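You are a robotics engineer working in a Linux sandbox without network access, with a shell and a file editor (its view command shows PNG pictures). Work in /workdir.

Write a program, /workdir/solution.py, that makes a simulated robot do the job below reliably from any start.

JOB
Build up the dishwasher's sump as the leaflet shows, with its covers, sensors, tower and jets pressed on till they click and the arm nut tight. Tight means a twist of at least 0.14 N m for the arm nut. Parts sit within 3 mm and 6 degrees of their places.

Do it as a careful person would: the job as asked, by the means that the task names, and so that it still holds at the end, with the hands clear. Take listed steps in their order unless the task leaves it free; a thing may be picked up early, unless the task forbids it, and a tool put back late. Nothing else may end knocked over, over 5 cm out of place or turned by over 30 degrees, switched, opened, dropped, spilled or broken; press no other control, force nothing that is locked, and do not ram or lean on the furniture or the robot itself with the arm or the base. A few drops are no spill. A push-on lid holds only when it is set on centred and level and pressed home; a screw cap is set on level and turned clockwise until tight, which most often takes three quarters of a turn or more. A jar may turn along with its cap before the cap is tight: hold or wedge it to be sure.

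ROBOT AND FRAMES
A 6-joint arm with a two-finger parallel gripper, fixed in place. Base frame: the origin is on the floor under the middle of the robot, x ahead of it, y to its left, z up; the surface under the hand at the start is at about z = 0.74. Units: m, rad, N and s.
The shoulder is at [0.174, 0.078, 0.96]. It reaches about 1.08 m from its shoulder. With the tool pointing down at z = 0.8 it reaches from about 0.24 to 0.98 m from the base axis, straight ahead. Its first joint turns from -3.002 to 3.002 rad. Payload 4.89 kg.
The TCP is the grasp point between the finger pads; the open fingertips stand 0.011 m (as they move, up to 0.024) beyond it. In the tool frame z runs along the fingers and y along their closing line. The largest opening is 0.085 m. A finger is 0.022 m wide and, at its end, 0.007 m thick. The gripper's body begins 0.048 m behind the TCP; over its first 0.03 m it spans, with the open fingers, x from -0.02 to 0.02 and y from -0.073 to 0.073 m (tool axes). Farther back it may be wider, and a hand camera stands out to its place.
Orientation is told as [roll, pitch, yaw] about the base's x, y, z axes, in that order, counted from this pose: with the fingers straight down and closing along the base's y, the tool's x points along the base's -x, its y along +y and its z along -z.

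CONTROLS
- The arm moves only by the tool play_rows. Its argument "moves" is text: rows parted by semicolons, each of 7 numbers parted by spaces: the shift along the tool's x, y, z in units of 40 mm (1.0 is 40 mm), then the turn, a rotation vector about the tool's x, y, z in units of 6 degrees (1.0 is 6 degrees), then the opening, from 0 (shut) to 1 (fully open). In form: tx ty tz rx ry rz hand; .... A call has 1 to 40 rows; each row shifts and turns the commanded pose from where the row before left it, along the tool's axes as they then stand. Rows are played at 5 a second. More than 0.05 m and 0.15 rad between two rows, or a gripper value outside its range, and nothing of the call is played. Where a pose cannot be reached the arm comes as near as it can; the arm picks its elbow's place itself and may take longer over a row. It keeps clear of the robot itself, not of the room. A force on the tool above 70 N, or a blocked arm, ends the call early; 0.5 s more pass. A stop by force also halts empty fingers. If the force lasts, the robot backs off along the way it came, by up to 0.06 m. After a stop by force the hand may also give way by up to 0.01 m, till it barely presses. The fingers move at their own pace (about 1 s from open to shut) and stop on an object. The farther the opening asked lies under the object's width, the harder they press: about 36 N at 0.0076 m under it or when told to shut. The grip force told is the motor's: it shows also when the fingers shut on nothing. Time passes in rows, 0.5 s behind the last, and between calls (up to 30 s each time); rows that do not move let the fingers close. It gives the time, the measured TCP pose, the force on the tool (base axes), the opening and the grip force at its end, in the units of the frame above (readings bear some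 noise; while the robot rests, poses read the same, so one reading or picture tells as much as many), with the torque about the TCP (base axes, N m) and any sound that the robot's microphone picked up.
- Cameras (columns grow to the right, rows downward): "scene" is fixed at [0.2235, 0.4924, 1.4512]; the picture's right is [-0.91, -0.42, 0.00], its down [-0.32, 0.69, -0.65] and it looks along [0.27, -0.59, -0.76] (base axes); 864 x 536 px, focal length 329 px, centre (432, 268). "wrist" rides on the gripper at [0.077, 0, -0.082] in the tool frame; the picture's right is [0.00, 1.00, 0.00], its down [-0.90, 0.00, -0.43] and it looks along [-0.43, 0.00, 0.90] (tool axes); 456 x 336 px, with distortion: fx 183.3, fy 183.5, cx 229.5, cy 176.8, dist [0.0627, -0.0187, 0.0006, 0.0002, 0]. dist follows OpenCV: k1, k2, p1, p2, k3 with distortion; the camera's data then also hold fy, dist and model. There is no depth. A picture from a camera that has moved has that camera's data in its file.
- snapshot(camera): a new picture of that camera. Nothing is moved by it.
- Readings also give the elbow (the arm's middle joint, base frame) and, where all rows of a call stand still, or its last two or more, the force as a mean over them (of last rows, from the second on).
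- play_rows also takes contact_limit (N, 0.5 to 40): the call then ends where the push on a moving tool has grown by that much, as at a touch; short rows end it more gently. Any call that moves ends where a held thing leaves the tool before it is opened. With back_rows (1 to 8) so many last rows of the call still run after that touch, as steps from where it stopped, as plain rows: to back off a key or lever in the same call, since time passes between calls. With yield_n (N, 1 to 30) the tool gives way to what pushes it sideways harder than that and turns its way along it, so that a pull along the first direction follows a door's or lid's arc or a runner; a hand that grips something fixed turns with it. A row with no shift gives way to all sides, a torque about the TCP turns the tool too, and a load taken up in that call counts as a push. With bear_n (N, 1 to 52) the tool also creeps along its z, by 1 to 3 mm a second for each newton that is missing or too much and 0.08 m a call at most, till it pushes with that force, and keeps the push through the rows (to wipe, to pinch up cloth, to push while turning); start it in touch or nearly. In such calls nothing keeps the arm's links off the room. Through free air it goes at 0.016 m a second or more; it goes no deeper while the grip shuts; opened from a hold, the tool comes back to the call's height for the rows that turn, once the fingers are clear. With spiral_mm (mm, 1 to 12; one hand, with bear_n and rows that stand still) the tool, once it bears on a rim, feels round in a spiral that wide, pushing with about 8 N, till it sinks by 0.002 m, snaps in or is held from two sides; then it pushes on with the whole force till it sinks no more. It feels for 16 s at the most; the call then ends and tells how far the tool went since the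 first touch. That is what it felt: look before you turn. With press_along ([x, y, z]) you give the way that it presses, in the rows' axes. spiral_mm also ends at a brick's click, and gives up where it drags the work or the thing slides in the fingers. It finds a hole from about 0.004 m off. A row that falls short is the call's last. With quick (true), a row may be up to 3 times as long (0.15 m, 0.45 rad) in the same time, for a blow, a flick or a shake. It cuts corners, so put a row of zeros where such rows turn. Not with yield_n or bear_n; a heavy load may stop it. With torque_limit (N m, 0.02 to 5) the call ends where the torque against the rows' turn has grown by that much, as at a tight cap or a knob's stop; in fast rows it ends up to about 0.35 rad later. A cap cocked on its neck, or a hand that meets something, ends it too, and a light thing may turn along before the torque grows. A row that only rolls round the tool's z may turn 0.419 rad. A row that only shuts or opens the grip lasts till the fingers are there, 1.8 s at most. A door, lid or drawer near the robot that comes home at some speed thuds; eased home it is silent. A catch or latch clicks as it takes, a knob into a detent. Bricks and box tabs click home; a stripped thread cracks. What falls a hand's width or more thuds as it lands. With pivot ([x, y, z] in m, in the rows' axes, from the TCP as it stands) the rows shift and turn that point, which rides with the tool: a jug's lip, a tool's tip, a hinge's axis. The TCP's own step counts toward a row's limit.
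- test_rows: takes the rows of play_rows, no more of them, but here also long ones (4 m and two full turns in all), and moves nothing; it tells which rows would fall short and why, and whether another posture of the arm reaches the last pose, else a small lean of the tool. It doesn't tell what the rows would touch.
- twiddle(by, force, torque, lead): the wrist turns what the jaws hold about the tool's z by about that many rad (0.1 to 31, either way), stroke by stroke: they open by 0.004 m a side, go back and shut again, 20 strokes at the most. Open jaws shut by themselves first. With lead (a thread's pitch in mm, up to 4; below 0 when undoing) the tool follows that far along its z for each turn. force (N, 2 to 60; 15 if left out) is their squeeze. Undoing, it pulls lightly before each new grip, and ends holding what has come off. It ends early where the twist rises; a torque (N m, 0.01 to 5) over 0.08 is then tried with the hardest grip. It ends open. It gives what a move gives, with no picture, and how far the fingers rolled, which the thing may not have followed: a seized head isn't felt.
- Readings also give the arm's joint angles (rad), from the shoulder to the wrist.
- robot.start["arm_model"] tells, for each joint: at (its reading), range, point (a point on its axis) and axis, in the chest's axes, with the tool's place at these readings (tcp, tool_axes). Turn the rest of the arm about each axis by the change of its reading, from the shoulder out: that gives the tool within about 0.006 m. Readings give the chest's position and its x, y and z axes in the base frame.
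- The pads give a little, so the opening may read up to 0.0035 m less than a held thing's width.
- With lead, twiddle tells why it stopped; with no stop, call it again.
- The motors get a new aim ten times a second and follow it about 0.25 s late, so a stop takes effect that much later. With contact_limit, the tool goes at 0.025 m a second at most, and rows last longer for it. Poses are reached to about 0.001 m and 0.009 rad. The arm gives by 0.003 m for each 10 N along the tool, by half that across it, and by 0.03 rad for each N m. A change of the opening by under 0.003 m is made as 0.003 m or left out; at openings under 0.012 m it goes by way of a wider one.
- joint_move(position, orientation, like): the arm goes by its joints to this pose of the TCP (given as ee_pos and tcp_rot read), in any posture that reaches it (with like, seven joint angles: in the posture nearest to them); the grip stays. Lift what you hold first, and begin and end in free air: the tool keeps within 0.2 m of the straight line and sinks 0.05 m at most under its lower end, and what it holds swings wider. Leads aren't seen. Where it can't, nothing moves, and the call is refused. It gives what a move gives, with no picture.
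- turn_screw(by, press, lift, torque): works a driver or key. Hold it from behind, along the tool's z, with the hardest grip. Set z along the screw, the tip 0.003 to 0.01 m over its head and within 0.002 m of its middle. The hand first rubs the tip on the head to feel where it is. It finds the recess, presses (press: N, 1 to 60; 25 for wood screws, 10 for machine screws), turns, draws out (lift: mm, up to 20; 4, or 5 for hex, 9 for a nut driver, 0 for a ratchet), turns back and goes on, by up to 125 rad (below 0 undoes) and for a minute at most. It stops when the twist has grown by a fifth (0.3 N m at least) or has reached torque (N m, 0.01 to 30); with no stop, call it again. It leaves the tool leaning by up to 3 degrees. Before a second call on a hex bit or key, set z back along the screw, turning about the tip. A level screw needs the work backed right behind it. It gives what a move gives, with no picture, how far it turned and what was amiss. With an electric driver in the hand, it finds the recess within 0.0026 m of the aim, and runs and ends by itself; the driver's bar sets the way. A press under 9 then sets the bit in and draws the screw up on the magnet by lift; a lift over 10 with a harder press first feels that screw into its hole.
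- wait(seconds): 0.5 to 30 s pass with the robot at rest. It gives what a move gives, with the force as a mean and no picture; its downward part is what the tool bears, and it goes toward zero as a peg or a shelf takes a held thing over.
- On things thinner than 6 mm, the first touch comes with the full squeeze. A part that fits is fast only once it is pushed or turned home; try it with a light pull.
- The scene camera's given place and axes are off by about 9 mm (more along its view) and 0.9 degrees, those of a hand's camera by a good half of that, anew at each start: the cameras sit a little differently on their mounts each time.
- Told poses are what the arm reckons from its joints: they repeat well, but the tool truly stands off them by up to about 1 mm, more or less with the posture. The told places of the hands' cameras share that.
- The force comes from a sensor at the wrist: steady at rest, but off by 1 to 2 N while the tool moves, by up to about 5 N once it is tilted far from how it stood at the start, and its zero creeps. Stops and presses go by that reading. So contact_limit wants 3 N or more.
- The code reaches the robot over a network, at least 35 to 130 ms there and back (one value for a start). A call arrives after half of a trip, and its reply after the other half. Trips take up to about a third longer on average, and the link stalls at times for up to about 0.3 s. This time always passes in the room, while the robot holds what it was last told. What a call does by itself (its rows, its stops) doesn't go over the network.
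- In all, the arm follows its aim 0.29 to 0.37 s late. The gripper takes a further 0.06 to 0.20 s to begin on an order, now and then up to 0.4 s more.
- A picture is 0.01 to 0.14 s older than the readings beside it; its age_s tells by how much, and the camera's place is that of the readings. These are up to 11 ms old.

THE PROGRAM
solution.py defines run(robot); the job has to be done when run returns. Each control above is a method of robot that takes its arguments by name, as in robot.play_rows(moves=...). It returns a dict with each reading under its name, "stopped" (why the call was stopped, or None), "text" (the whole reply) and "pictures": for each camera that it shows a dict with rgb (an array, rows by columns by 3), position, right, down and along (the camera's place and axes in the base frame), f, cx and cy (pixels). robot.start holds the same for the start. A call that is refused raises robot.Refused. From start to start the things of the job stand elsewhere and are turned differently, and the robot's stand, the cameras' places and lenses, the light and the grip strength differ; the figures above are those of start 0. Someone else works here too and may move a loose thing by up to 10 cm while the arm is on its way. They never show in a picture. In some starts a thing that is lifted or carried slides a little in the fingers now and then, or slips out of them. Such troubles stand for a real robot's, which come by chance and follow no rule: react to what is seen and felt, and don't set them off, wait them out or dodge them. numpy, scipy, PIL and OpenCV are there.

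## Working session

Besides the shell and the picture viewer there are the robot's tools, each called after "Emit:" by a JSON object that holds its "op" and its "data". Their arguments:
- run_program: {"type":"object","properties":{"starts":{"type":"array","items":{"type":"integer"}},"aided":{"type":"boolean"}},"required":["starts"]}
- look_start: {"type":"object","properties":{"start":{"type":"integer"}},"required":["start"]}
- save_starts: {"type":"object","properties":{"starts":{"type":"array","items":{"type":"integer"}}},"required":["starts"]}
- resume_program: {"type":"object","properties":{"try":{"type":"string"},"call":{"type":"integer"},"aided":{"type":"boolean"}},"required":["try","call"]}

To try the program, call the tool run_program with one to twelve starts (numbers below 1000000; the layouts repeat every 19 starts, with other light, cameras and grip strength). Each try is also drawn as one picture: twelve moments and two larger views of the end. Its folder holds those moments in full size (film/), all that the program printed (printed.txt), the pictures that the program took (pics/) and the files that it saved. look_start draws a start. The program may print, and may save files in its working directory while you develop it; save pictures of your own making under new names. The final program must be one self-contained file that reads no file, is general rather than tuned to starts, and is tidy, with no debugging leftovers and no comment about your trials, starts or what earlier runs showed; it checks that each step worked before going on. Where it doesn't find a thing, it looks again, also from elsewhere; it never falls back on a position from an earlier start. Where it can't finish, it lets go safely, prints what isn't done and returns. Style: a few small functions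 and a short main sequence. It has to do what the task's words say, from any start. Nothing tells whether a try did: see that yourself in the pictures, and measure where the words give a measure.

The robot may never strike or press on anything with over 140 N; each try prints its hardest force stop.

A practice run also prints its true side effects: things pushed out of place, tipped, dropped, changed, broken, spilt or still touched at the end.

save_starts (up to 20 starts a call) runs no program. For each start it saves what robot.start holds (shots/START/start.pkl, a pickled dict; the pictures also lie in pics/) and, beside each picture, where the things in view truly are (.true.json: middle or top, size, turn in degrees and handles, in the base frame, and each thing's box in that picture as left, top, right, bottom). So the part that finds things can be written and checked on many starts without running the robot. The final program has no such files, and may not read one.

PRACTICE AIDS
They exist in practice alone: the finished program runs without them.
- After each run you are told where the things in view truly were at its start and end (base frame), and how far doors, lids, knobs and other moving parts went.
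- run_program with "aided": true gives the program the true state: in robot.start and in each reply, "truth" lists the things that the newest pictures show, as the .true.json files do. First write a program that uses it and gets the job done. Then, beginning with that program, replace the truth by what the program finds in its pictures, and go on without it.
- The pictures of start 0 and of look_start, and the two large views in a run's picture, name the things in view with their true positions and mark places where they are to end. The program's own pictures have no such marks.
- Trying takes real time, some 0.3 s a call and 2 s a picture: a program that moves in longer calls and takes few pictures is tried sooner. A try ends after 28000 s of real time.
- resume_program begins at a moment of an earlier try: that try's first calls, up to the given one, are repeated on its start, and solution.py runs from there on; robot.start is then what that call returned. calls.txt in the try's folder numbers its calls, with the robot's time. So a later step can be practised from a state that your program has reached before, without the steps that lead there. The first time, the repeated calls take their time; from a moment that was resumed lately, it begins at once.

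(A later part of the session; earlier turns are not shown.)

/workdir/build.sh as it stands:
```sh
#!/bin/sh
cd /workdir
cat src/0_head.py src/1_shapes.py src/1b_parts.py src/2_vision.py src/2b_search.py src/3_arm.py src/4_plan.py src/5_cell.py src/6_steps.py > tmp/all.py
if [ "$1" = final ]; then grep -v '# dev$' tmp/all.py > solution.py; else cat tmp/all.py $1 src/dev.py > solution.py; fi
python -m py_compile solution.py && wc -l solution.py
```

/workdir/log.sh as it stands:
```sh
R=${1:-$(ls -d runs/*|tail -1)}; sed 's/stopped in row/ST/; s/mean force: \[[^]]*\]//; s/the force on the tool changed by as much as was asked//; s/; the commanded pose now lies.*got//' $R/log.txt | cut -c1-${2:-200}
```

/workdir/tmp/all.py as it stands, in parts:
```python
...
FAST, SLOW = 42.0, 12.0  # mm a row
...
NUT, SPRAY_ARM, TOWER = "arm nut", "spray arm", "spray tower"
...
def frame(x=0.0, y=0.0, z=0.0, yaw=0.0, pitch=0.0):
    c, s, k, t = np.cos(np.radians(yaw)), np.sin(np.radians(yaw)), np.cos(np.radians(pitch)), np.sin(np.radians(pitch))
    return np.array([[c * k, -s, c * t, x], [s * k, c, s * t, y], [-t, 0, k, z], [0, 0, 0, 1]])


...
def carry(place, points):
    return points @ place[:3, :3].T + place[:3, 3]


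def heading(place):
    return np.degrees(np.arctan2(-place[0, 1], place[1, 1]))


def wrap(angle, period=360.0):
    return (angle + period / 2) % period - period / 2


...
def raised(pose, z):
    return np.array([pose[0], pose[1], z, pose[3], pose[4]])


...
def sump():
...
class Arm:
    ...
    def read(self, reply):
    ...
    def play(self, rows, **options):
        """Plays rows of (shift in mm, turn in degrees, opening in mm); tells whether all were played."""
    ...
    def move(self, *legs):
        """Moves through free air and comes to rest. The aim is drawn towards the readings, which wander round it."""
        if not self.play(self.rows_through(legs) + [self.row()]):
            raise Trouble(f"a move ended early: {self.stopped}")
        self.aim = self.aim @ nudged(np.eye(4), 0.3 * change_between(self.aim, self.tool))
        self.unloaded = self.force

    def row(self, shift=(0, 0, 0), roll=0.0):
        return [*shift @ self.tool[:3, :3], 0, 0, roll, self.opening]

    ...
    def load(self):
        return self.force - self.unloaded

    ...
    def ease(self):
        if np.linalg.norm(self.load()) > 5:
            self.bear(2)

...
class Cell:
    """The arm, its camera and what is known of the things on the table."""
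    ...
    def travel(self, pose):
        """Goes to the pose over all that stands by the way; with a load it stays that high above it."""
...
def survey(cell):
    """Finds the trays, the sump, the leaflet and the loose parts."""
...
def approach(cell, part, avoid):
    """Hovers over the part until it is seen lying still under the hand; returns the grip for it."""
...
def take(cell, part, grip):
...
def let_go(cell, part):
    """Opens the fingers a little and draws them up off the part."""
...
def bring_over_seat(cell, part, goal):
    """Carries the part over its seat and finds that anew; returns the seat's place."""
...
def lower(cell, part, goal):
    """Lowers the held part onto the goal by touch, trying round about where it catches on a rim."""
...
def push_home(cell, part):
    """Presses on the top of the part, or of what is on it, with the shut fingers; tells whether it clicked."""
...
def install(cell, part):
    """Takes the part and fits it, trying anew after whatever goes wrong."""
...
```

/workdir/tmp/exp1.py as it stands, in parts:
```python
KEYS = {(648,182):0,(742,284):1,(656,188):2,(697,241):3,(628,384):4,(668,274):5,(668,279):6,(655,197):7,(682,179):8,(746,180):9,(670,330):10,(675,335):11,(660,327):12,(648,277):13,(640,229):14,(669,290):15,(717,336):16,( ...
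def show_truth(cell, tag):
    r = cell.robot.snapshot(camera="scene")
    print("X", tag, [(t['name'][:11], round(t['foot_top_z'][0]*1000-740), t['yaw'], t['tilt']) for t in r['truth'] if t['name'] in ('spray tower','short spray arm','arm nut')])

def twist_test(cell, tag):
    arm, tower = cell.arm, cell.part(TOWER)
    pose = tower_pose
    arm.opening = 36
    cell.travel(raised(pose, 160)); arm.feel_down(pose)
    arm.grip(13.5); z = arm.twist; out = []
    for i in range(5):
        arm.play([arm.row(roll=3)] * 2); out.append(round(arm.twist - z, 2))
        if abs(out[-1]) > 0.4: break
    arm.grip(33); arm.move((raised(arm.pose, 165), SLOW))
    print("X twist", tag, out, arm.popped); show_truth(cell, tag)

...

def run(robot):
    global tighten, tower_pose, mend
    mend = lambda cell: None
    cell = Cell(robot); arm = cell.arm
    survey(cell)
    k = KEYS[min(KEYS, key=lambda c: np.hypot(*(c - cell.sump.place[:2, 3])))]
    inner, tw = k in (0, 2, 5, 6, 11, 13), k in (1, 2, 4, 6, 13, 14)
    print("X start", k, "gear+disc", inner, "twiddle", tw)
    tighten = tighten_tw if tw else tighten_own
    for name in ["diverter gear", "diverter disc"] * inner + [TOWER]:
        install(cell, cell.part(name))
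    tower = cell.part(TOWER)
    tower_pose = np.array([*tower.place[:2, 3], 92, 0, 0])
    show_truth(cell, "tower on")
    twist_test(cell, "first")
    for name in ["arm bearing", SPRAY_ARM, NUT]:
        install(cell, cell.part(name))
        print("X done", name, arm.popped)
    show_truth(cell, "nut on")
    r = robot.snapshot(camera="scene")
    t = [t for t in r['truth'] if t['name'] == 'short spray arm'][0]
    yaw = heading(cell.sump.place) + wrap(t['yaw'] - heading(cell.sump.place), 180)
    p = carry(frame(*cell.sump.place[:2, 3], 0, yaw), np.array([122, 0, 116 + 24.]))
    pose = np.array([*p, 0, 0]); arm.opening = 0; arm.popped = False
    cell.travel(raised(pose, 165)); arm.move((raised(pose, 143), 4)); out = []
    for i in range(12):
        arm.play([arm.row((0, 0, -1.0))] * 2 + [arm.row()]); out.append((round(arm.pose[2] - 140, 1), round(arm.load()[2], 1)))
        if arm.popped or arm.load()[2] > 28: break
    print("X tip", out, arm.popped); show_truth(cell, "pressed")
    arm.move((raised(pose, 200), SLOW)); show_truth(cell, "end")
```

```bash
cd /workdir; for s in 0 5 11 12 10 1 6 4 2; do echo == $s; grep -v '^  ' runs/015_start$s/log.txt | cut -c1-230 | grep -v 'X done\|X end\|X pressed'| uniq -c | head -14; done
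```

```text
== 0
      1 X start 0 gear+disc True twiddle False
      1 X tower on [('short spray', 4, 0.0, 0), ('spray tower', 32, -87.0, 0), ('arm nut', 4, -90.0, 0)]
      1 X twist first [0.2, 0.19, 0.22, 0.24, 0.26] False
      1 X first [('short spray', 4, 0.0, 0), ('spray tower', 32, -103.0, 0), ('arm nut', 4, -90.0, 0)]
      1 X nut on [('short spray', 94, -9.0, 0), ('spray tower', 32, 155.0, 0), ('arm nut', 116, -144.0, 0)]
      1 X tip [(0.4, 0.4), (-1.6, 0.2), (-3.6, 0.3), (-5.6, 0.6), (-7.3, 0.3), (-9.3, 0.3), (-11.3, -0.1), (-12.1, 2.7), (-12.4, 5.8), (-12.6, 9.1), (-12.6, 13.7), (-12.7, 17.3)] False
== 5
      1 X start 5 gear+disc True twiddle False
      1 X tower on [('short spray', 4, 0.0, 0), ('spray tower', 32, -85.0, 0), ('arm nut', 4, -111.0, 0)]
      1 X twist first [0.16, 0.23, 0.23, 0.27, 0.2] False
      1 X first [('short spray', 4, 0.0, 0), ('spray tower', 32, -102.0, 0), ('arm nut', 4, -111.0, 0)]
      1 X nut on [('short spray', 95, 137.0, 0), ('spray tower', 33, 121.0, 0), ('arm nut', 121, -168.0, 0)]
      1 X tip [(0.3, 0.3), (-1.5, 0.2), (-3.0, 0.1), (-5.9, 0.3), (-7.8, 0.4), (-9.5, 0.0), (-11.4, 0.9), (-13.5, 0.5), (-15.5, 1.1), (-17.6, 0.8), (-19.5, 1.0), (-21.5, 0.6)] False
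== 11
      1 X start 11 gear+disc True twiddle False
      1 X tower on [('short spray', 4, 0.0, 0), ('spray tower', 32, -83.0, 0), ('arm nut', 4, -127.0, 0)]
      1 X twist first [0.15, 0.14, 0.25, 0.2, 0.14] False
      1 X first [('short spray', 4, 0.0, 0), ('spray tower', 32, -101.0, 0), ('arm nut', 4, -127.0, 0)]
      1 arm bearing: it slipped out of the fingers
      1 X nut on [('short spray', 94, 62.0, 0), ('spray tower', 32, -126.0, 0), ('arm nut', 117, -104.0, 0)]
      1 X tip [(0.7, -0.3), (-1.6, -0.2), (-3.1, 0.2), (-5.0, 0.3), (-6.8, 0.4), (-8.6, 0.4), (-10.7, 0.4), (-12.8, 0.2), (-13.6, 3.0), (-13.8, 7.1), (-14.0, 11.6), (-14.3, 16.0)] False
== 12
      1 X start 12 gear+disc False twiddle False
      1 X tower on [('short spray', 4, 0.0, 0)]
      1 X twist first [0.19, 0.21, 0.23, 0.25, 0.27] False
      1 X first [('short spray', 4, 0.0, 0)]
      1 X nut on [('short spray', 94, 57.0, 0), ('spray tower', 32, -146.0, 0)]
      1 X tip [(0.5, 0.5), (-1.4, 0.1), (-3.5, -0.2), (-5.4, 0.2), (-7.4, -0.3), (-9.4, -1.1), (-11.2, -0.2), (-12.6, 2.0), (-13.0, 6.2), (-13.2, 8.8), (-13.4, 13.1), (-13.7, 17.7)] False
== 10
      1 X start 10 gear+disc False twiddle False
      1 X tower on [('short spray', 4, 0.0, 0)]
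      1 X twist first [0.19, 0.21, 0.17, 0.22, 0.26] False
      1 X first [('short spray', 4, 0.0, 0)]
      1 X own [0.12, 0.16, 0.17, 0.16, 0.2, 0.2, 0.16, 0.2, 0.22, 0.27, 0.26, 0.27]
      1 X nut on [('short spray', 94, 65.0, 0), ('spray tower', 32, -137.0, 0)]
      1 X tip [(0.8, -0.2), (-1.2, -0.4), (-3.3, -0.6), (-5.1, 0.4), (-6.5, 2.4), (-7.7, 5.1), (-11.6, 0.0)] True
== 1
      1 X start 1 gear+disc False twiddle True
      1 X tower on [('short spray', 4, 0.0, 0)]
      1 X twist first [0.22, 0.24, 0.2, 0.26, 0.34] False
      1 X first [('short spray', 4, 0.0, 0)]
      1 X tw None False 141.5
      1 X tw the twist at the wrist rose to the torque asked for False 138.1
      1 X nut on [('short spray', 94, -85.0, 0), ('spray tower', 32, -102.0, 0)]
      1 X tip [(0.9, 0.0), (-1.1, 0.1), (-2.9, 0.1), (-4.7, 1.0), (-5.8, 2.7), (-6.8, 4.8), (-11.0, 0.3)] True
== 6
      1 X start 6 gear+disc True twiddle True
      1 X tower on [('short spray', 4, 0.0, 0), ('spray tower', 32, -93.0, 0), ('arm nut', 4, -86.0, 0)]
      1 X twist first [0.25, 0.22, 0.22, 0.19, 0.21] False
      1 X first [('short spray', 4, 0.0, 0), ('spray tower', 32, -110.0, 0), ('arm nut', 4, -86.0, 0)]
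      1 X tw None False 141.9
      1 X tw the twist at the wrist rose to the torque asked for False 140.2
      1 X nut on [('short spray', 94, 11.0, 0), ('spray tower', 32, -111.0, 0), ('arm nut', 111, -87.0, 0)]
      1 X tip [(0.9, 0.4), (-1.2, 0.3), (-3.7, 0.6), (-5.2, 1.1), (-6.5, 2.8), (-7.4, 4.6), (-11.5, 1.1)] True
== 4
      1 X start 4 gear+disc False twiddle True
      1 X tower on [('short spray', 4, 0.0, 0), ('spray tower', 32, -92.0, 0), ('arm nut', 4, 86.0, 0)]
      1 X twist first [0.22, 0.21, 0.18, 0.22, 0.22] False
      1 X first [('short spray', 4, 0.0, 0), ('spray tower', 32, -109.0, 0), ('arm nut', 4, 86.0, 0)]
      8 spray arm: the hand has no room to take it
      1 Traceback (most recent call last):
      1 <run_path>.Failure: the spray arm could not be fitted
== 2
      1 X start 2 gear+disc True twiddle True
      1 diverter disc: it does not sit right
      7 diverter disc: the hand has no room to take it
      1 Traceback (most recent call last):
      1 <run_path>.Failure: the diverter disc could not be fitted
```

```bash
cd /workdir; for s in 0 12 11; do echo == $s; ./log.sh runs/015_start$s 160 | awk '/lowered arm nut/{f=1} f' | grep -v 'n13  p' | cut -c1-150 | head -60 | grep -B1 -A1 'heard\|X '; done; echo; ./log.sh runs/015_start10 160 | tail -14 | cut -c1-150
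```

```text
== 0
   #115 t207 w752 play n1  p(647.5 182.7 143.0) y153 l-0 F[0.3, 0.8, 0.4] T0.030 g30.1/36 
   #116 t210 w784 play n13 {'torque_limit': 0.15} p(647.1 182.3 142.0) y-146 l-0 F[-0.6, -0.3, 0.5] T0.030 g30.1/36 heard: pop
   #117 t211 w789 play n1  p(647.1 182.3 142.1) y-146 l-0 F[-0.7, -0.5, 0.2] T0.010 g36.7/0 heard: snap
   #118 t212 w793 play n3  p(647.4 182.3 165.2) y-146 l-0 F[-0.8, -0.1, -0.7] T0.010 g36.7/0 
X done arm nut True
   #119 snapshot
X nut on [('short spray', 94, -9.0, 0), ('spray tower', 32, 155.0, 0), ('arm nut', 116, -144.0, 0)]
   #120 snapshot
--
   #134 t235 w929 play n3  p(768.3 164.4 127.3) y0 l-0 F[-2.6, -0.1, 17.5] T0.060 g0.0/26 
X tip [(0.4, 0.4), (-1.6, 0.2), (-3.6, 0.3), (-5.6, 0.6), (-7.3, 0.3), (-9.3, 0.3), (-11.3, -0.1), (-12.1, 2.7), (-12.4, 5.8), (-12.6, 9.1), (-12.6, 1
   #135 snapshot
X pressed [('short spray', 79, -9.0, 7), ('spray tower', 32, 155.0, 0), ('arm nut', 116, -144.0, 0)]
   #136 t237 w940 play n8  p(767.9 164.1 199.9) y0 l0 F[-0.9, -0.5, -0.3] T0.010 g0.0/29 
   #137 snapshot
X end [('short spray', 94, -9.0, 0), ('spray tower', 32, 155.0, 0), ('arm nut', 116, -144.0, 0)]
== 12
   #98 t189 w619 play n1  p(661.1 327.0 143.5) y168 l-0 F[-0.2, -1.6, 0.4] T-0.040 g29.6/42 
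   #99 t193 w653 play n13 {'torque_limit': 0.15} p(661.0 327.2 142.2) y-131 l0 F[0.4, -0.5, 0.4] T0.020 g29.6/42 heard: pop
   #100 t194 w658 play n1  p(661.0 327.1 142.3) y-131 l0 F[0.2, -0.4, 0.3] T-0.010 g36.5/0 heard: snap
   #101 t195 w663 play n3  p(661.6 327.3 164.6) y-131 l0 F[0.1, -0.6, 0.1] T-0.020 g36.5/0 
X done arm nut True
   #102 snapshot
X nut on [('short spray', 94, 57.0, 0), ('spray tower', 32, -146.0, 0)]
   #103 snapshot
--
   #117 t219 w777 play n3  p(595.8 223.9 126.3) y0 l-1 F[0.6, -2.8, 18.2] T0.020 g0.0/32 
X tip [(0.5, 0.5), (-1.4, 0.1), (-3.5, -0.2), (-5.4, 0.2), (-7.4, -0.3), (-9.4, -1.1), (-11.2, -0.2), (-12.6, 2.0), (-13.0, 6.2), (-13.2, 8.8), (-13.4
   #118 snapshot
X pressed [('short spray', 78, 58.0, 7), ('spray tower', 32, -146.0, 0)]
   #119 t222 w789 play n8  p(594.3 224.4 199.7) y0 l-0 F[0.0, 0.3, 0.0] T0.000 g0.0/34 
   #120 snapshot
X end [('short spray', 94, 57.0, 0), ('spray tower', 32, -146.0, 0)]
== 11
   #125 t217 w742 play n1  p(675.1 335.2 143.8) y172 l-0 F[1.0, 1.7, 1.3] T0.020 g29.7/43 
   #126 t220 w766 play n13 {'torque_limit': 0.15} p(674.2 334.6 142.7) y-127 l0 F[0.6, 0.8, 0.8] T0.040 g29.7/43 heard: pop
   #127 t221 w771 play n1  p(674.6 334.8 142.1) y-127 l-0 F[0.1, -0.6, 0.3] T0.010 g36.7/0 heard: snap
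   #128 t223 w774 play n4  p(675.0 333.6 166.7) y-127 l-0 F[-0.3, -0.5, 0.2] T0.000 g36.7/0 
X done arm nut True
   #129 snapshot
X nut on [('short spray', 94, 62.0, 0), ('spray tower', 32, -126.0, 0), ('arm nut', 117, -104.0, 0)]
   #130 snapshot
--
   #144 t245 w890 play n3  p(617.1 225.9 125.7) y-0 l-0 F[-2.5, -3.3, 16.5] T0.000 g0.0/35 
X tip [(0.7, -0.3), (-1.6, -0.2), (-3.1, 0.2), (-5.0, 0.3), (-6.8, 0.4), (-8.6, 0.4), (-10.7, 0.4), (-12.8, 0.2), (-13.6, 3.0), (-13.8, 7.1), (-14.0, 
   #145 snapshot
X pressed [('short spray', 79, 62.0, 7), ('spray tower', 32, -126.0, 0), ('arm nut', 117, -104.0, 0)]
   #146 t247 w901 play n8  p(616.6 226.6 200.1) y-0 l0 F[0.1, -0.3, -0.2] T0.020 g0.0/34 
   #147 snapshot
X end [('short spray', 94, 62.0, 0), ('spray tower', 32, -126.0, 0), ('arm nut', 117, -104.0, 0)]

   #125 t245 w931 play n7  p(621.0 218.5 142.9) y2 l-0 F[0.0, -0.8, 0.7] T0.020 g0.0/36 
   #126 t246 w935 play n3  p(621.0 218.2 140.8) y2 l-0 F[-0.6, -0.5, 0.5] T0.020 g0.0/36 
   #127 t248 w941 play n3  p(621.1 218.4 138.8) y2 l-0 F[-0.1, -0.8, 0.3] T0.020 g0.0/36 
   #128 t249 w952 play n3  p(621.2 218.3 136.7) y2 l-0 F[0.0, -0.5, 0.1] T0.010 g0.0/36 
   #129 t251 w962 play n3  p(621.2 218.3 134.9) y2 l-0 F[-0.4, -0.5, 1.1] T0.010 g0.0/36 
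   #130 t252 w971 play n3  p(621.3 218.2 133.5) y2 l-0 F[-0.6, -1.2, 3.1] T0.010 g0.0/37 
   #131 t253 w980 play n3  p(621.4 218.1 132.3) y2 l-0 F[-1.8, -2.2, 5.8] T0.050 g0.0/36 
   #132 t255 w992 play n3  p(620.6 218.5 128.4) y2 l-0 F[-0.6, -1.1, 0.7] T0.010 g0.0/36 heard: pop
X tip [(0.8, -0.2), (-1.2, -0.4), (-3.3, -0.6), (-5.1, 0.4), (-6.5, 2.4), (-7.7, 5.1), (-11.6, 0.0)] True
   #133 snapshot
X pressed [('short spray', 15, 28.0, 86), ('spray tower', 19, -152.0, 85), ('arm nut', 44, -153.0, 85)]
   #134 t257 w1005 play n7  p(620.3 218.4 199.9) y1 l0 F[-1.0, -0.1, -0.3] T0.000 g0.0/36 
   #135 snapshot
X end [('short spray', -2, 20.0, 107), ('spray tower', -11, -153.0, 107)]
```

View /workdir/runs/015_start0/film.png

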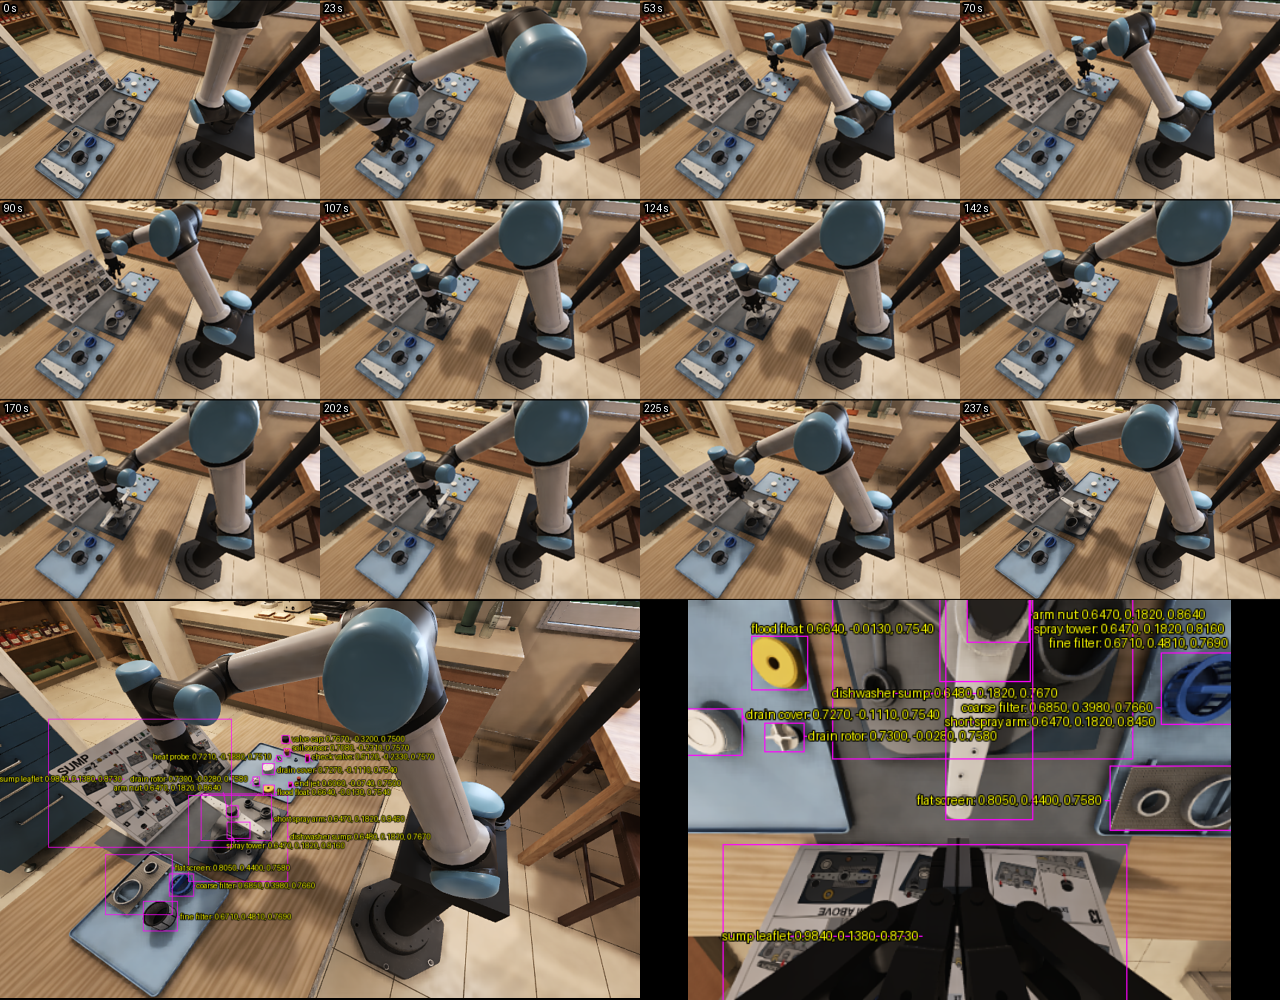

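```bash
cd /workdir; for s in 1 6; do ./log.sh runs/015_start$s 330 | awk '/lowered arm nut/{f=1} f' | head -6; done
python - <<'E'
s=open('/workdir/tmp/exp1.py').read()
s=s[:s.index('def run(robot)')]+'''
def run(robot):
    global tighten, mend, sits_right
    mend = lambda cell: None
    cell = Cell(robot); arm = cell.arm
    survey(cell)
    k = KEYS[min(KEYS, key=lambda c: np.hypot(*(c - cell.sump.place[:2, 3])))]
    tighten = tighten_tw
    for name in [TOWER, "arm bearing", SPRAY_ARM, NUT]:
        install(cell, cell.part(name))
        if name in (TOWER, NUT): show_truth(cell, name)
    if arm.popped: return
    if k % 2:
        part = cell.part("first end jet")
        grip = approach(cell, part, []); take(cell, part, grip); goal = bring_over_seat(cell, part, grip.goal)
        arm.clicked = False; lower(cell, part, goal); let_go(cell, part); print("X jet", arm.clicked, arm.popped)
        if arm.popped: return
    r = robot.snapshot(camera="scene")
    t = [t for t in r['truth'] if t['name'] == 'short spray arm'][0]
    yaw = heading(cell.sump.place) + wrap(t['yaw'] - heading(cell.sump.place), 180)
    p = carry(frame(*cell.sump.place[:2, 3], 0, yaw), np.array([122, 0, 116 + 24.]))
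    pose = np.array([*p, 0, 0]); arm.opening = 0; arm.popped = False
    cell.travel(raised(pose, 165)); arm.move((raised(pose, 143 + 5 * (k % 2)), 4)); out = []
    for i in range(20):
        arm.clicked = False
        arm.play([arm.row((0, 0, -1.0))] * 2 + [arm.row()]); out.append((round(arm.pose[2] - 140, 1), round(arm.load()[2]), "S" * arm.clicked))
        if arm.popped or arm.load()[2] > 40: break
    print("X tip", " ".join("%s:%s%s" % o for o in out), arm.popped)
    arm.move((raised(pose, 200), SLOW)); show_truth(cell, "end")
'''
open('/workdir/tmp/exp2.py','w').write(s)
E
./build.sh tmp/exp2.py
```

```text
  lowered arm nut (0, 0) 5 -0.5
   #84 t149 w488 play n6 {'bear_n': 4, 'torque_limit': 0.15} p(741.8 284.1 145.8) y17 l0 F[0.5, -0.8, 3.2] T0.050 g29.5/42 
   #85 t217 w802 twid n1 {'by': 31, 'force': 30, 'torque': 0.2, 'lead': 2} p(741.3 284.1 141.5) y-143 l-0 F[0.5, -0.6, 0.6] T0.000 g44.5/0 fingers rolled: 18.5 | strokes: 7
X tw None False 141.5
   #86 t291 w1096 twid n1 {'by': 31, 'force': 30, 'torque': 0.2, 'lead': 2} p(741.8 284.1 138.1) y1 l-0 F[0.9, -0.1, 0.6] T0.000 g44.5/0 fingers rolled: 12.933 | strokes: 7 | stopped: the twist at the wrist rose to the torque asked for
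X tw the twist at the wrist rose to the torque asked for False 138.1
  lowered arm nut (0, 0) 5 -0.2
   #119 t218 w781 play n6 {'bear_n': 4, 'torque_limit': 0.15} p(668.9 278.6 146.4) y24 l-0 F[2.5, -0.4, 2.7] T0.030 g29.1/52 
   #120 t287 w1105 twid n1 {'by': 31, 'force': 30, 'torque': 0.2, 'lead': 2} p(668.6 278.6 141.9) y-136 l-0 F[-0.1, 0.0, 0.3] T-0.010 g44.4/0 fingers rolled: 18.5 | strokes: 7
X tw None False 141.9
   #121 t361 w1500 twid n1 {'by': 31, 'force': 30, 'torque': 0.2, 'lead': 2} p(668.8 278.5 140.2) y9 l1 F[-0.2, 0.4, 0.1] T0.010 g43.6/0 fingers rolled: 12.933 | strokes: 7 | stopped: the twist at the wrist rose to the torque asked for
X tw the twist at the wrist rose to the torque asked for False 140.2
1521 solution.py
```

Emit:
{"op": "run_program", "data": {"starts": [0,5,11,6,1,12], "aided": true}}

```text
start 0: the program ran to its end; ended at 290 s after 89 calls; force stops 0; side effects: none; picture: runs/016_start0/film.png
truly, at the start (base frame, m): dishwasher sump middle [0.648, 0.182, 0.767], turned -87.0 degrees; check valve middle [0.612, -0.233, 0.757], turned 26.0 degrees; drain rotor middle [0.73, -0.028, 0.758], turned -90.0 degrees; flood float middle [0.664, -0.013, 0.754], turned 49.0 degrees; diverter gear middle [0.824, -0.283, 0.744], turned 13.0 degrees; diverter disc middle [0.818, -0.145, 0.751], turned -90.0 degrees; fine filter middle [0.671, 0.481, 0.768], turned -109.0 degrees; flat screen middle [0.805, 0.44, 0.758], turned -90.0 degrees; coarse filter middle [0.685, 0.398, 0.766], turned -90.0 degrees; arm bearing middle [0.59, 0.519, 0.747], turned 93.0 degrees; short spray arm middle [0.71, 0.568, 0.755], turned 0.0 degrees; valve cap middle [0.767, -0.32, 0.75], turned -39.0 degrees; drain cover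 middle [0.727, -0.111, 0.754], turned 169.0 degrees; float stop middle [0.668, -0.299, 0.747], turned 151.0 degrees; soil sensor middle [0.708, -0.231, 0.757], turned -3.0 degrees; heat probe middle [0.72, -0.19, 0.751], turned 80.0 degrees
truly, at the end (base frame, m): dishwasher sump middle [0.648, 0.182, 0.767], turned -87.0 degrees; check valve middle [0.612, -0.233, 0.757], turned 26.0 degrees; drain rotor middle [0.73, -0.028, 0.758], turned -90.0 degrees; flood float middle [0.664, -0.013, 0.754], turned 49.0 degrees; diverter gear middle [0.824, -0.283, 0.744], turned 13.0 degrees; diverter disc middle [0.818, -0.145, 0.751], turned -90.0 degrees; fine filter middle [0.671, 0.481, 0.769], turned -109.0 degrees; flat screen middle [0.805, 0.44, 0.758], turned -90.0 degrees; coarse filter middle [0.685, 0.398, 0.766], turned -90.0 degrees; short spray arm middle [0.648, 0.183, 0.846], turned -88.0 degrees; valve cap middle [0.767, -0.32, 0.75], turned -39.0 degrees; drain cover middle [0.727, -0.111, 0.754], turned 169.0 degrees; float stop middle [0.668, -0.299, 0.747], turned 151.0 degrees; soil sensor middle [0.708, -0.231, 0.757], turned -3.0 degrees; heat probe middle [0.719, -0.191, 0.751], turned -127.0 degrees; spray tower middle [0.648, 0.182, 0.818], turned -87.0 degrees
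sim 290 wall 1305 X tip 0.6:0 -1.1:0 -3.2:1 -4.2:3 -4.6:6 -9.3:0 True
X end [('short spray', 95, -88.0, 0), ('spray tower', 33, -87.0, 0), ('arm nut', 112, -55.0, 0)]

start 5: the program ran to its end; ended at 373 s after 249 calls; force stops 0; side effects: none; picture: runs/016_start5/film.png
truly, at the start (base frame, m): dishwasher sump middle [0.668, 0.274, 0.767], turned -86.0 degrees; check valve middle [0.653, -0.173, 0.753], turned 13.0 degrees; drain rotor middle [0.73, 0.072, 0.758], turned -90.0 degrees; flood float middle [0.655, 0.065, 0.754], turned -90.0 degrees; diverter gear middle [0.771, -0.201, 0.744], turned 170.0 degrees; diverter disc middle [0.818, -0.045, 0.751], turned -90.0 degrees; fine filter middle [0.685, 0.585, 0.768], turned -90.0 degrees; flat screen middle [0.805, 0.54, 0.758], turned -90.0 degrees; coarse filter middle [0.685, 0.498, 0.766], turned -90.0 degrees; arm bearing middle [0.592, 0.6, 0.747], turned -90.0 degrees; short spray arm middle [0.71, 0.668, 0.755], turned 0.0 degrees; valve cap middle [0.717, -0.202, 0.75], turned 85.0 degrees; drain cover middle [0.73, -0.03, 0.754], turned 9.0 degrees; float stop middle [0.709, -0.133, 0.751], turned -56.0 degrees; soil sensor middle [0.608, -0.162, 0.753], turned -22.0 degrees; heat probe middle [0.639, -0.23, 0.747], turned -42.0 degrees
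truly, at the end (base frame, m): dishwasher sump middle [0.668, 0.274, 0.767], turned -86.0 degrees; check valve middle [0.653, -0.173, 0.753], turned 13.0 degrees; diverter gear middle [0.771, -0.201, 0.744], turned 170.0 degrees; diverter disc middle [0.818, -0.045, 0.751], turned -90.0 degrees; fine filter middle [0.685, 0.585, 0.769], turned -89.0 degrees; flat screen middle [0.805, 0.54, 0.758], turned -90.0 degrees; coarse filter middle [0.685, 0.498, 0.766], turned -90.0 degrees; short spray arm middle [0.668, 0.274, 0.845], turned -82.0 degrees; valve cap middle [0.717, -0.202, 0.75], turned 85.0 degrees; drain cover middle [0.73, -0.03, 0.754], turned 9.0 degrees; float stop middle [0.709, -0.133, 0.751], turned -56.0 degrees; heat probe middle [0.639, -0.23, 0.747], turned -42.0 degrees; arm nut middle [0.597, 0.518, 0.751], turned -111.0 degrees; blue filter tray middle [0.71, 0.58, 0.746], turned -90.0 degrees
sim 373 wall 1303 Traceback (most recent call last):
<run_path>.Failure: the spray arm could not be fitted

start 11: the program ran to its end; ended at 244 s after 77 calls; force stops 0; side effects: none; picture: runs/016_start11/film.png
truly, at the start (base frame, m): dishwasher sump middle [0.675, 0.335, 0.767], turned -98.0 degrees; check valve middle [0.71, 0.057, 0.757], turned -105.0 degrees; drain rotor middle [0.779, 0.137, 0.758], turned -109.0 degrees; flood float middle [0.72, 0.123, 0.754], turned 33.0 degrees; diverter gear middle [0.868, -0.067, 0.748], turned -90.0 degrees; diverter disc middle [0.868, 0.005, 0.751], turned -90.0 degrees; fine filter middle [0.735, 0.635, 0.768], turned -90.0 degrees; flat screen middle [0.855, 0.59, 0.758], turned -90.0 degrees; coarse filter middle [0.735, 0.548, 0.766], turned -90.0 degrees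; arm bearing middle [0.667, 0.629, 0.747], turned -36.0 degrees; short spray arm middle [0.76, 0.718, 0.755], turned 0.0 degrees; valve cap middle [0.661, -0.009, 0.754], turned 39.0 degrees; drain cover middle [0.78, 0.055, 0.754], turned -90.0 degrees; float stop middle [0.886, -0.157, 0.747], turned 138.0 degrees; soil sensor middle [0.724, -0.172, 0.753], turned 13.0 degrees; heat probe middle [0.73, -0.009, 0.751], turned 60.0 degrees
truly, at the end (base frame, m): dishwasher sump middle [0.675, 0.335, 0.767], turned -98.0 degrees; check valve middle [0.71, 0.057, 0.757], turned -105.0 degrees; drain rotor middle [0.779, 0.137, 0.758], turned -109.0 degrees; flood float middle [0.72, 0.123, 0.754], turned 33.0 degrees; diverter gear middle [0.868, -0.067, 0.748], turned -90.0 degrees; diverter disc middle [0.868, 0.005, 0.751], turned -90.0 degrees; fine filter middle [0.735, 0.635, 0.769], turned -90.0 degrees; flat screen middle [0.855, 0.59, 0.758], turned -90.0 degrees; coarse filter middle [0.735, 0.548, 0.766], turned -90.0 degrees; short spray arm middle [0.675, 0.335, 0.845], turned 65.0 degrees; valve cap middle [0.661, -0.009, 0.754], turned 39.0 degrees; drain cover middle [0.78, 0.055, 0.754], turned -90.0 degrees; float stop middle [0.886, -0.157, 0.747], turned 138.0 degrees; soil sensor middle [0.724, -0.172, 0.753], turned 13.0 degrees; heat probe middle [0.732, -0.01, 0.751], turned -37.0 degrees; spray tower middle [0.675, 0.335, 0.816], turned -87.0 degrees
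sim 244 wall 954 X tw it has come off its thread and is still held True 139.5
X arm nut [('short spray', 94, 65.0, 0), ('spray tower', 32, -87.0, 0)]

start 6: the program ran to its end; ended at 162 s after 89 calls; force stops 0; side effects: none; picture: runs/016_start6/film.png
truly, at the start (base frame, m): dishwasher sump middle [0.668, 0.279, 0.767], turned 12.0 degrees; check valve middle [0.78, -0.06, 0.757], turned -90.0 degrees; drain rotor middle [0.78, 0.072, 0.758], turned -90.0 degrees; flood float middle [0.654, 0.052, 0.754], turned 175.0 degrees; diverter gear middle [0.868, -0.117, 0.748], turned -90.0 degrees; diverter disc middle [0.868, -0.045, 0.751], turned -90.0 degrees; fine filter middle [0.735, 0.585, 0.768], turned -90.0 degrees; flat screen middle [0.855, 0.54, 0.758], turned -90.0 degrees; coarse filter middle [0.735, 0.498, 0.766], turned -90.0 degrees; arm bearing middle [0.626, 0.589, 0.747], turned -46.0 degrees; short spray arm middle [0.76, 0.668, 0.755], turned 0.0 degrees; valve cap middle [0.753, -0.114, 0.754], turned -40.0 degrees; drain cover middle [0.78, 0.005, 0.754], turned -90.0 degrees; float stop middle [0.67, -0.046, 0.751], turned 81.0 degrees; soil sensor middle [0.689, -0.109, 0.757], turned 54.0 degrees; heat probe middle [0.815, -0.241, 0.747], turned -146.0 degrees
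truly, at the end (base frame, m): dishwasher sump middle [0.668, 0.279, 0.767], turned 12.0 degrees; drain rotor middle [0.78, 0.072, 0.758], turned -90.0 degrees; flood float middle [0.654, 0.052, 0.754], turned 175.0 degrees; diverter gear middle [0.868, -0.117, 0.748], turned -90.0 degrees; fine filter middle [0.735, 0.585, 0.769], turned -90.0 degrees; flat screen middle [0.855, 0.54, 0.758], turned -90.0 degrees; coarse filter middle [0.735, 0.498, 0.766], turned -90.0 degrees; short spray arm middle [0.67, 0.279, 0.845], turned 12.0 degrees; float stop middle [0.67, -0.046, 0.751], turned 81.0 degrees; soil sensor middle [0.689, -0.109, 0.757], turned 54.0 degrees; spray tower middle [0.669, 0.279, 0.816], turned -92.0 degrees; arm nut middle [0.669, 0.279, 0.867], turned -140.0 degrees; end jet middle [0.668, 0.124, 0.746], turned 68.0 degrees; end jet middle [0.64, -0.015, 0.75], turned -90.0 degrees; blue valve tray middle [0.76, -0.02, 0.747], turned -90.0 degrees; blue filter tray middle [0.76, 0.58, 0.746], turned -90.0 degrees
sim 161 wall 610 X tw it has come off its thread and is still held True 146.3
X arm nut [('short spray', 94, 12.0, 0), ('spray tower', 32, -92.0, 0), ('arm nut', 119, -140.0, 0)]

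start 1: the program ran to its end; ended at 204 s after 76 calls; force stops 0; side effects: none; picture: runs/016_start1/film.png
truly, at the start (base frame, m): dishwasher sump middle [0.742, 0.284, 0.767], turned -85.0 degrees; check valve middle [0.78, -0.035, 0.757], turned -139.0 degrees; drain rotor middle [0.816, 0.085, 0.758], turned 19.0 degrees; flood float middle [0.755, 0.065, 0.754], turned -90.0 degrees; diverter gear middle [0.918, -0.117, 0.748], turned -90.0 degrees; diverter disc middle [0.918, -0.045, 0.751], turned -90.0 degrees; fine filter middle [0.785, 0.585, 0.768], turned -90.0 degrees; flat screen middle [0.905, 0.54, 0.758], turned -90.0 degrees; coarse filter middle [0.785, 0.498, 0.766], turned -90.0 degrees; arm bearing middle [0.718, 0.597, 0.747], turned 76.0 degrees; short spray arm middle [0.81, 0.668, 0.755], turned 0.0 degrees; valve cap middle [0.91, -0.205, 0.75], turned 49.0 degrees; drain cover middle [0.83, 0.005, 0.754], turned -90.0 degrees; float stop middle [0.854, -0.205, 0.747], turned -148.0 degrees; soil sensor middle [0.726, -0.054, 0.757], turned -134.0 degrees; heat probe middle [0.793, -0.072, 0.751], turned -91.0 degrees
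truly, at the end (base frame, m): dishwasher sump middle [0.742, 0.284, 0.767], turned -85.0 degrees; check valve middle [0.78, -0.035, 0.757], turned -139.0 degrees; drain rotor middle [0.816, 0.085, 0.758], turned 18.0 degrees; flood float middle [0.755, 0.065, 0.754], turned -90.0 degrees; diverter gear middle [0.918, -0.117, 0.748], turned -90.0 degrees; diverter disc middle [0.918, -0.045, 0.751], turned -90.0 degrees; fine filter middle [0.785, 0.584, 0.769], turned -90.0 degrees; flat screen middle [0.905, 0.54, 0.758], turned -90.0 degrees; coarse filter middle [0.785, 0.498, 0.766], turned -90.0 degrees; short spray arm middle [0.742, 0.284, 0.845], turned -97.0 degrees; valve cap middle [0.91, -0.205, 0.75], turned 49.0 degrees; drain cover middle [0.83, 0.005, 0.754], turned -90.0 degrees; float stop middle [0.854, -0.205, 0.747], turned -148.0 degrees; soil sensor middle [0.726, -0.054, 0.757], turned -135.0 degrees; heat probe middle [0.795, -0.072, 0.751], turned -5.0 degrees; spray tower middle [0.741, 0.284, 0.816], turned -106.0 degrees
sim 204 wall 896 X tw None True 142.1
X arm nut [('short spray', 94, -97.0, 0), ('spray tower', 32, -106.0, 0)]

start 12: the program ran to its end; ended at 307 s after 97 calls; force stops 0; side effects: none; picture: runs/016_start12/film.png
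truly, at the start (base frame, m): dishwasher sump middle [0.66, 0.327, 0.767], turned -87.0 degrees; check valve middle [0.608, -0.181, 0.753], turned -131.0 degrees; drain rotor middle [0.715, 0.13, 0.758], turned 97.0 degrees; flood float middle [0.655, 0.115, 0.754], turned -90.0 degrees; diverter gear middle [0.818, -0.067, 0.748], turned -90.0 degrees; diverter disc middle [0.818, 0.005, 0.751], turned -90.0 degrees; fine filter middle [0.685, 0.635, 0.768], turned -90.0 degrees; flat screen middle [0.805, 0.59, 0.758], turned -90.0 degrees; coarse filter middle [0.685, 0.548, 0.766], turned -90.0 degrees; arm bearing middle [0.605, 0.545, 0.747], turned -68.0 degrees; short spray arm middle [0.71, 0.718, 0.755], turned 0.0 degrees; valve cap middle [0.685, -0.192, 0.75], turned -96.0 degrees; drain cover middle [0.721, 0.057, 0.754], turned 145.0 degrees; float stop middle [0.711, -0.012, 0.751], turned 107.0 degrees; soil sensor middle [0.799, -0.159, 0.753], turned -77.0 degrees; heat probe middle [0.743, -0.138, 0.747], turned -93.0 degrees
truly, at the end (base frame, m): dishwasher sump middle [0.66, 0.327, 0.767], turned -87.0 degrees; check valve middle [0.608, -0.181, 0.753], turned -131.0 degrees; drain rotor middle [0.715, 0.13, 0.758], turned 97.0 degrees; flood float middle [0.655, 0.115, 0.754], turned -90.0 degrees; diverter gear middle [0.818, -0.067, 0.748], turned -90.0 degrees; diverter disc middle [0.818, 0.005, 0.751], turned -90.0 degrees; fine filter middle [0.685, 0.635, 0.769], turned -90.0 degrees; flat screen middle [0.805, 0.59, 0.758], turned -90.0 degrees; coarse filter middle [0.685, 0.548, 0.766], turned -90.0 degrees; short spray arm middle [0.661, 0.304, 0.846], turned -88.0 degrees; valve cap middle [0.685, -0.192, 0.75], turned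 -96.0 degrees; drain cover middle [0.721, 0.057, 0.754], turned 145.0 degrees; float stop middle [0.711, -0.012, 0.751], turned 107.0 degrees; soil sensor middle [0.799, -0.159, 0.753], turned -77.0 degrees; heat probe middle [0.743, -0.138, 0.747], turned -93.0 degrees; spray tower middle [0.66, 0.311, 0.818], turned -87.0 degrees
sim 307 wall 1365 X tip 1.0:1 -1.1:0 -3.0:0 -3.3:4 -5.6:4 -9.1:0 True
X end [('short spray', 62, -88.0, 14), ('spray tower', 27, -87.0, 14)]
```

```bash
cd /workdir; for s in 0 5 11 12 1 6; do echo == $s; grep -v '^  ' runs/016_start$s/log.txt | cut -c1-250 | uniq -c | head -14; done
```

```text
== 0
      1 X spray tower [('short spray', 4, 0.0, 0), ('spray tower', 32, -87.0, 0), ('arm nut', 4, -90.0, 0)]
      1 X tw None False 141.9
      1 X tw the twist at the wrist rose to the torque asked for False 138.9
      1 X arm nut [('short spray', 94, -88.0, 0), ('spray tower', 32, -88.0, 0), ('arm nut', 111, -55.0, 0)]
      1 X tip 0.6:0 -1.1:0 -3.2:1 -4.2:3 -4.6:6 -9.3:0 True
      1 X end [('short spray', 95, -88.0, 0), ('spray tower', 33, -87.0, 0), ('arm nut', 112, -55.0, 0)]
== 5
      1 X spray tower [('short spray', 4, 0.0, 0)]
      1 spray arm: it does not sit right
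      7 spray arm: it is nowhere to be seen
      1 Traceback (most recent call last):
      1 <run_path>.Failure: the spray arm could not be fitted
== 11
      1 X spray tower [('short spray', 4, 0.0, 0), ('spray tower', 32, -83.0, 0), ('arm nut', 4, -127.0, 0)]
      1 X tw None False 139.8
      1 X tw it has come off its thread and is still held True 139.5
      1 X arm nut [('short spray', 94, 65.0, 0), ('spray tower', 32, -87.0, 0)]
== 12
      1 X spray tower [('short spray', 4, 0.0, 0)]
      1 X tw None False 143.5
      1 X tw the twist at the wrist rose to the torque asked for False 139.9
      1 X arm nut [('short spray', 94, -87.0, 0), ('spray tower', 32, -87.0, 0)]
      1 X tip 1.0:1 -1.1:0 -3.0:0 -3.3:4 -5.6:4 -9.1:0 True
      1 X end [('short spray', 62, -88.0, 14), ('spray tower', 27, -87.0, 14)]
== 1
      1 X spray tower [('short spray', 4, 0.0, 0)]
      1 X tw None True 142.1
      1 X arm nut [('short spray', 94, -97.0, 0), ('spray tower', 32, -106.0, 0)]
== 6
      1 X spray tower [('short spray', 4, 0.0, 0), ('spray tower', 32, -92.0, 0), ('arm nut', 4, -86.0, 0)]
      1 X tw it has come off its thread and is still held True 146.3
      1 X arm nut [('short spray', 94, 12.0, 0), ('spray tower', 32, -92.0, 0), ('arm nut', 119, -140.0, 0)]
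```

```bash
cd /workdir; for s in 6 11; do ./log.sh runs/016_start$s 330 | awk '/hold arm nut/{f=1} f' | head -9 | cut -c1-300; done
python - <<'E'
s=open('/workdir/tmp/exp1.py').read()
s=s[:s.index('def twist_test')]+'''
def side(cell, tag, limit=22):
    arm, c = cell.arm, cell.sump.place[:2, 3]
    arm.opening = 0; arm.popped = arm.clicked = False
    pose = np.array([c[0], c[1] - 15.5, 136, 0, 0]); cell.travel(raised(pose, 165)); arm.move((pose, SLOW)); out = []
    for i in range(22):
        arm.play([arm.row((0, 0.6, 0))] + [arm.row()]); out.append(round(-arm.load()[1], 1))
        if arm.popped or out[-1] > limit: break
    popped = arm.popped
    arm.move((pose, 2)); arm.move((raised(pose, 165), SLOW))
    print("X side", tag, [f for f in out if f > 1][-5:], "pop" * popped, "resnap" * arm.clicked)
    return popped and not arm.clicked

def hold_tower(cell):
    arm, c = cell.arm, cell.sump.place[:2, 3]
    pose = np.array([*c, 92, 0, 0]); arm.opening = 36
    cell.travel(raised(pose, 160)); arm.move((pose, SLOW)); arm.popped = arm.clicked = False; arm.grip(13.5)

def release(cell):
    arm = cell.arm
    arm.ease(); arm.grip(33); arm.move((raised(arm.pose, 165), SLOW))

def pull(cell, tag):
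    arm = cell.arm; hold_tower(cell); out = []; z = arm.pose[2]
    for i in range(25):
        arm.play([arm.row((0, 0, 0.8))] + [arm.row()]); out.append(round(-arm.load()[2], 1))
        if arm.popped or arm.pose[2] > z + 3: break
    print("X pull", tag, out[-4:], round(arm.pose[2] - z, 1), "pop" * arm.popped)
    out = []
    for i in range(45):
        arm.play([arm.row((0, 0, -0.8) + np.append(arm.load()[:2] * 0.08, 0))] + [arm.row()]); out.append(round(arm.load()[2], 1))
        if arm.clicked or out[-1] > 32: break
    print("X slow snap", out[-4:], round(arm.pose[2] - z, 1), "snap" * arm.clicked)
    release(cell)

def run(robot):
    global mend
    mend = lambda cell: None
    cell = Cell(robot); arm = cell.arm
    survey(cell)
    tower = cell.part(TOWER)
    install(cell, tower)
    if side(cell, "first"): push_home(cell, tower); print("X pushed home", arm.clicked)
    if side(cell, "second"): push_home(cell, tower); print("X pushed home", arm.clicked)
    pull(cell, "a")
    if side(cell, "after slow"): push_home(cell, tower); print("X pushed home", arm.clicked)
    hold_tower(cell)
    for i in range(25):
        arm.play([arm.row((0, 0.5, 0), 8)] + [arm.row()])
        if arm.popped or abs(arm.load()[1]) > 25: break
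    print("X gripped side+roll", i, arm.load().round(1), arm.popped, arm.clicked)
    release(cell); print("X released", arm.clicked)
    if side(cell, "after roll"): push_home(cell, tower); print("X pushed home", arm.clicked)
    pull(cell, "b")
'''
open('/workdir/tmp/exp3.py','w').write(s)
E
./build.sh tmp/exp3.py
```

```text
  hold arm nut 0.52 0.63 [-1.3 -0.   1.6] 2.0 0.0
  sump 0.46 [0.7 0.3] 0.06
   #83 t149 w534 play n2  p(669.3 278.5 153.5) y162 l-0 F[-0.6, 0.2, -0.3] T0.020 g29.1/52 
   #84 t151 w544 play n4 {'contact_limit': 5} p(669.0 278.4 147.3) y162 l-0 F[-0.3, 0.6, 0.8] T0.040 g29.1/52 ST 4: ; the commanded pose now lies on the ro
  lowered arm nut (0, 0) 5 -0.2
   #85 t153 w562 play n6 {'bear_n': 4, 'torque_limit': 0.15} p(668.4 278.5 146.5) y24 l0 F[-5.2, -0.5, 3.3] T0.030 g29.1/52 
   #86 t159 w600 twid n1 {'by': 31, 'force': 30, 'torque': 0.2, 'lead': 2} p(669.6 278.8 146.3) y-38 l0 F[-0.7, -0.2, 0.4] T-0.020 g29.1/52 heard: pop | fingers rolled: 1.065 | strokes: 2 | stopped: it has come off its thread and is still held
X tw it has come off its thread and is still held True 146.3
   #87 t160 w605 play n1  p(669.5 278.9 146.2) y-37 l0 F[-0.1, 0.6, 0.1] T0.000 g37.2/0 heard: snap
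  hold arm nut 0.51 0.67 [-1.4 -0.   2.9] 3.4 -0.0
  sump 0.42 [0.8 1.2] 0.21
   #70 t132 w466 play n2  p(675.6 335.4 150.9) y173 l0 F[-0.3, -0.5, 0.5] T-0.010 g29.7/43 
   #71 t134 w472 play n3 {'contact_limit': 5} p(674.4 335.5 146.0) y173 l0 F[-0.3, -0.4, 1.2] T0.030 g29.7/42 ST 3: ; the commanded pose now lies on the ro
  lowered arm nut (0, 0) 5 0.1
   #72 t136 w484 play n6 {'bear_n': 4, 'torque_limit': 0.15} p(674.7 335.1 145.3) y34 l-0 F[-1.8, 2.2, 2.5] T0.060 g29.7/43 
   #73 t202 w777 twid n1 {'by': 31, 'force': 30, 'torque': 0.2, 'lead': 2} p(674.5 335.3 139.8) y-136 l-1 F[0.1, -0.3, 0.3] T0.000 g44.5/0 fingers rolled: 18.675 | strokes: 7
X tw None False 139.8
   #74 t241 w943 twid n1 {'by': 31, 'force': 30, 'torque': 0.2, 'lead': 2} p(674.7 335.6 139.5) y-31 l1 F[0.3, -0.7, 0.1] T0.020 g29.7/43 heard: pop | fingers rolled: 7.575 | strokes: 4 | stopped: it has come off its thread and is still held
1510 solution.py
```

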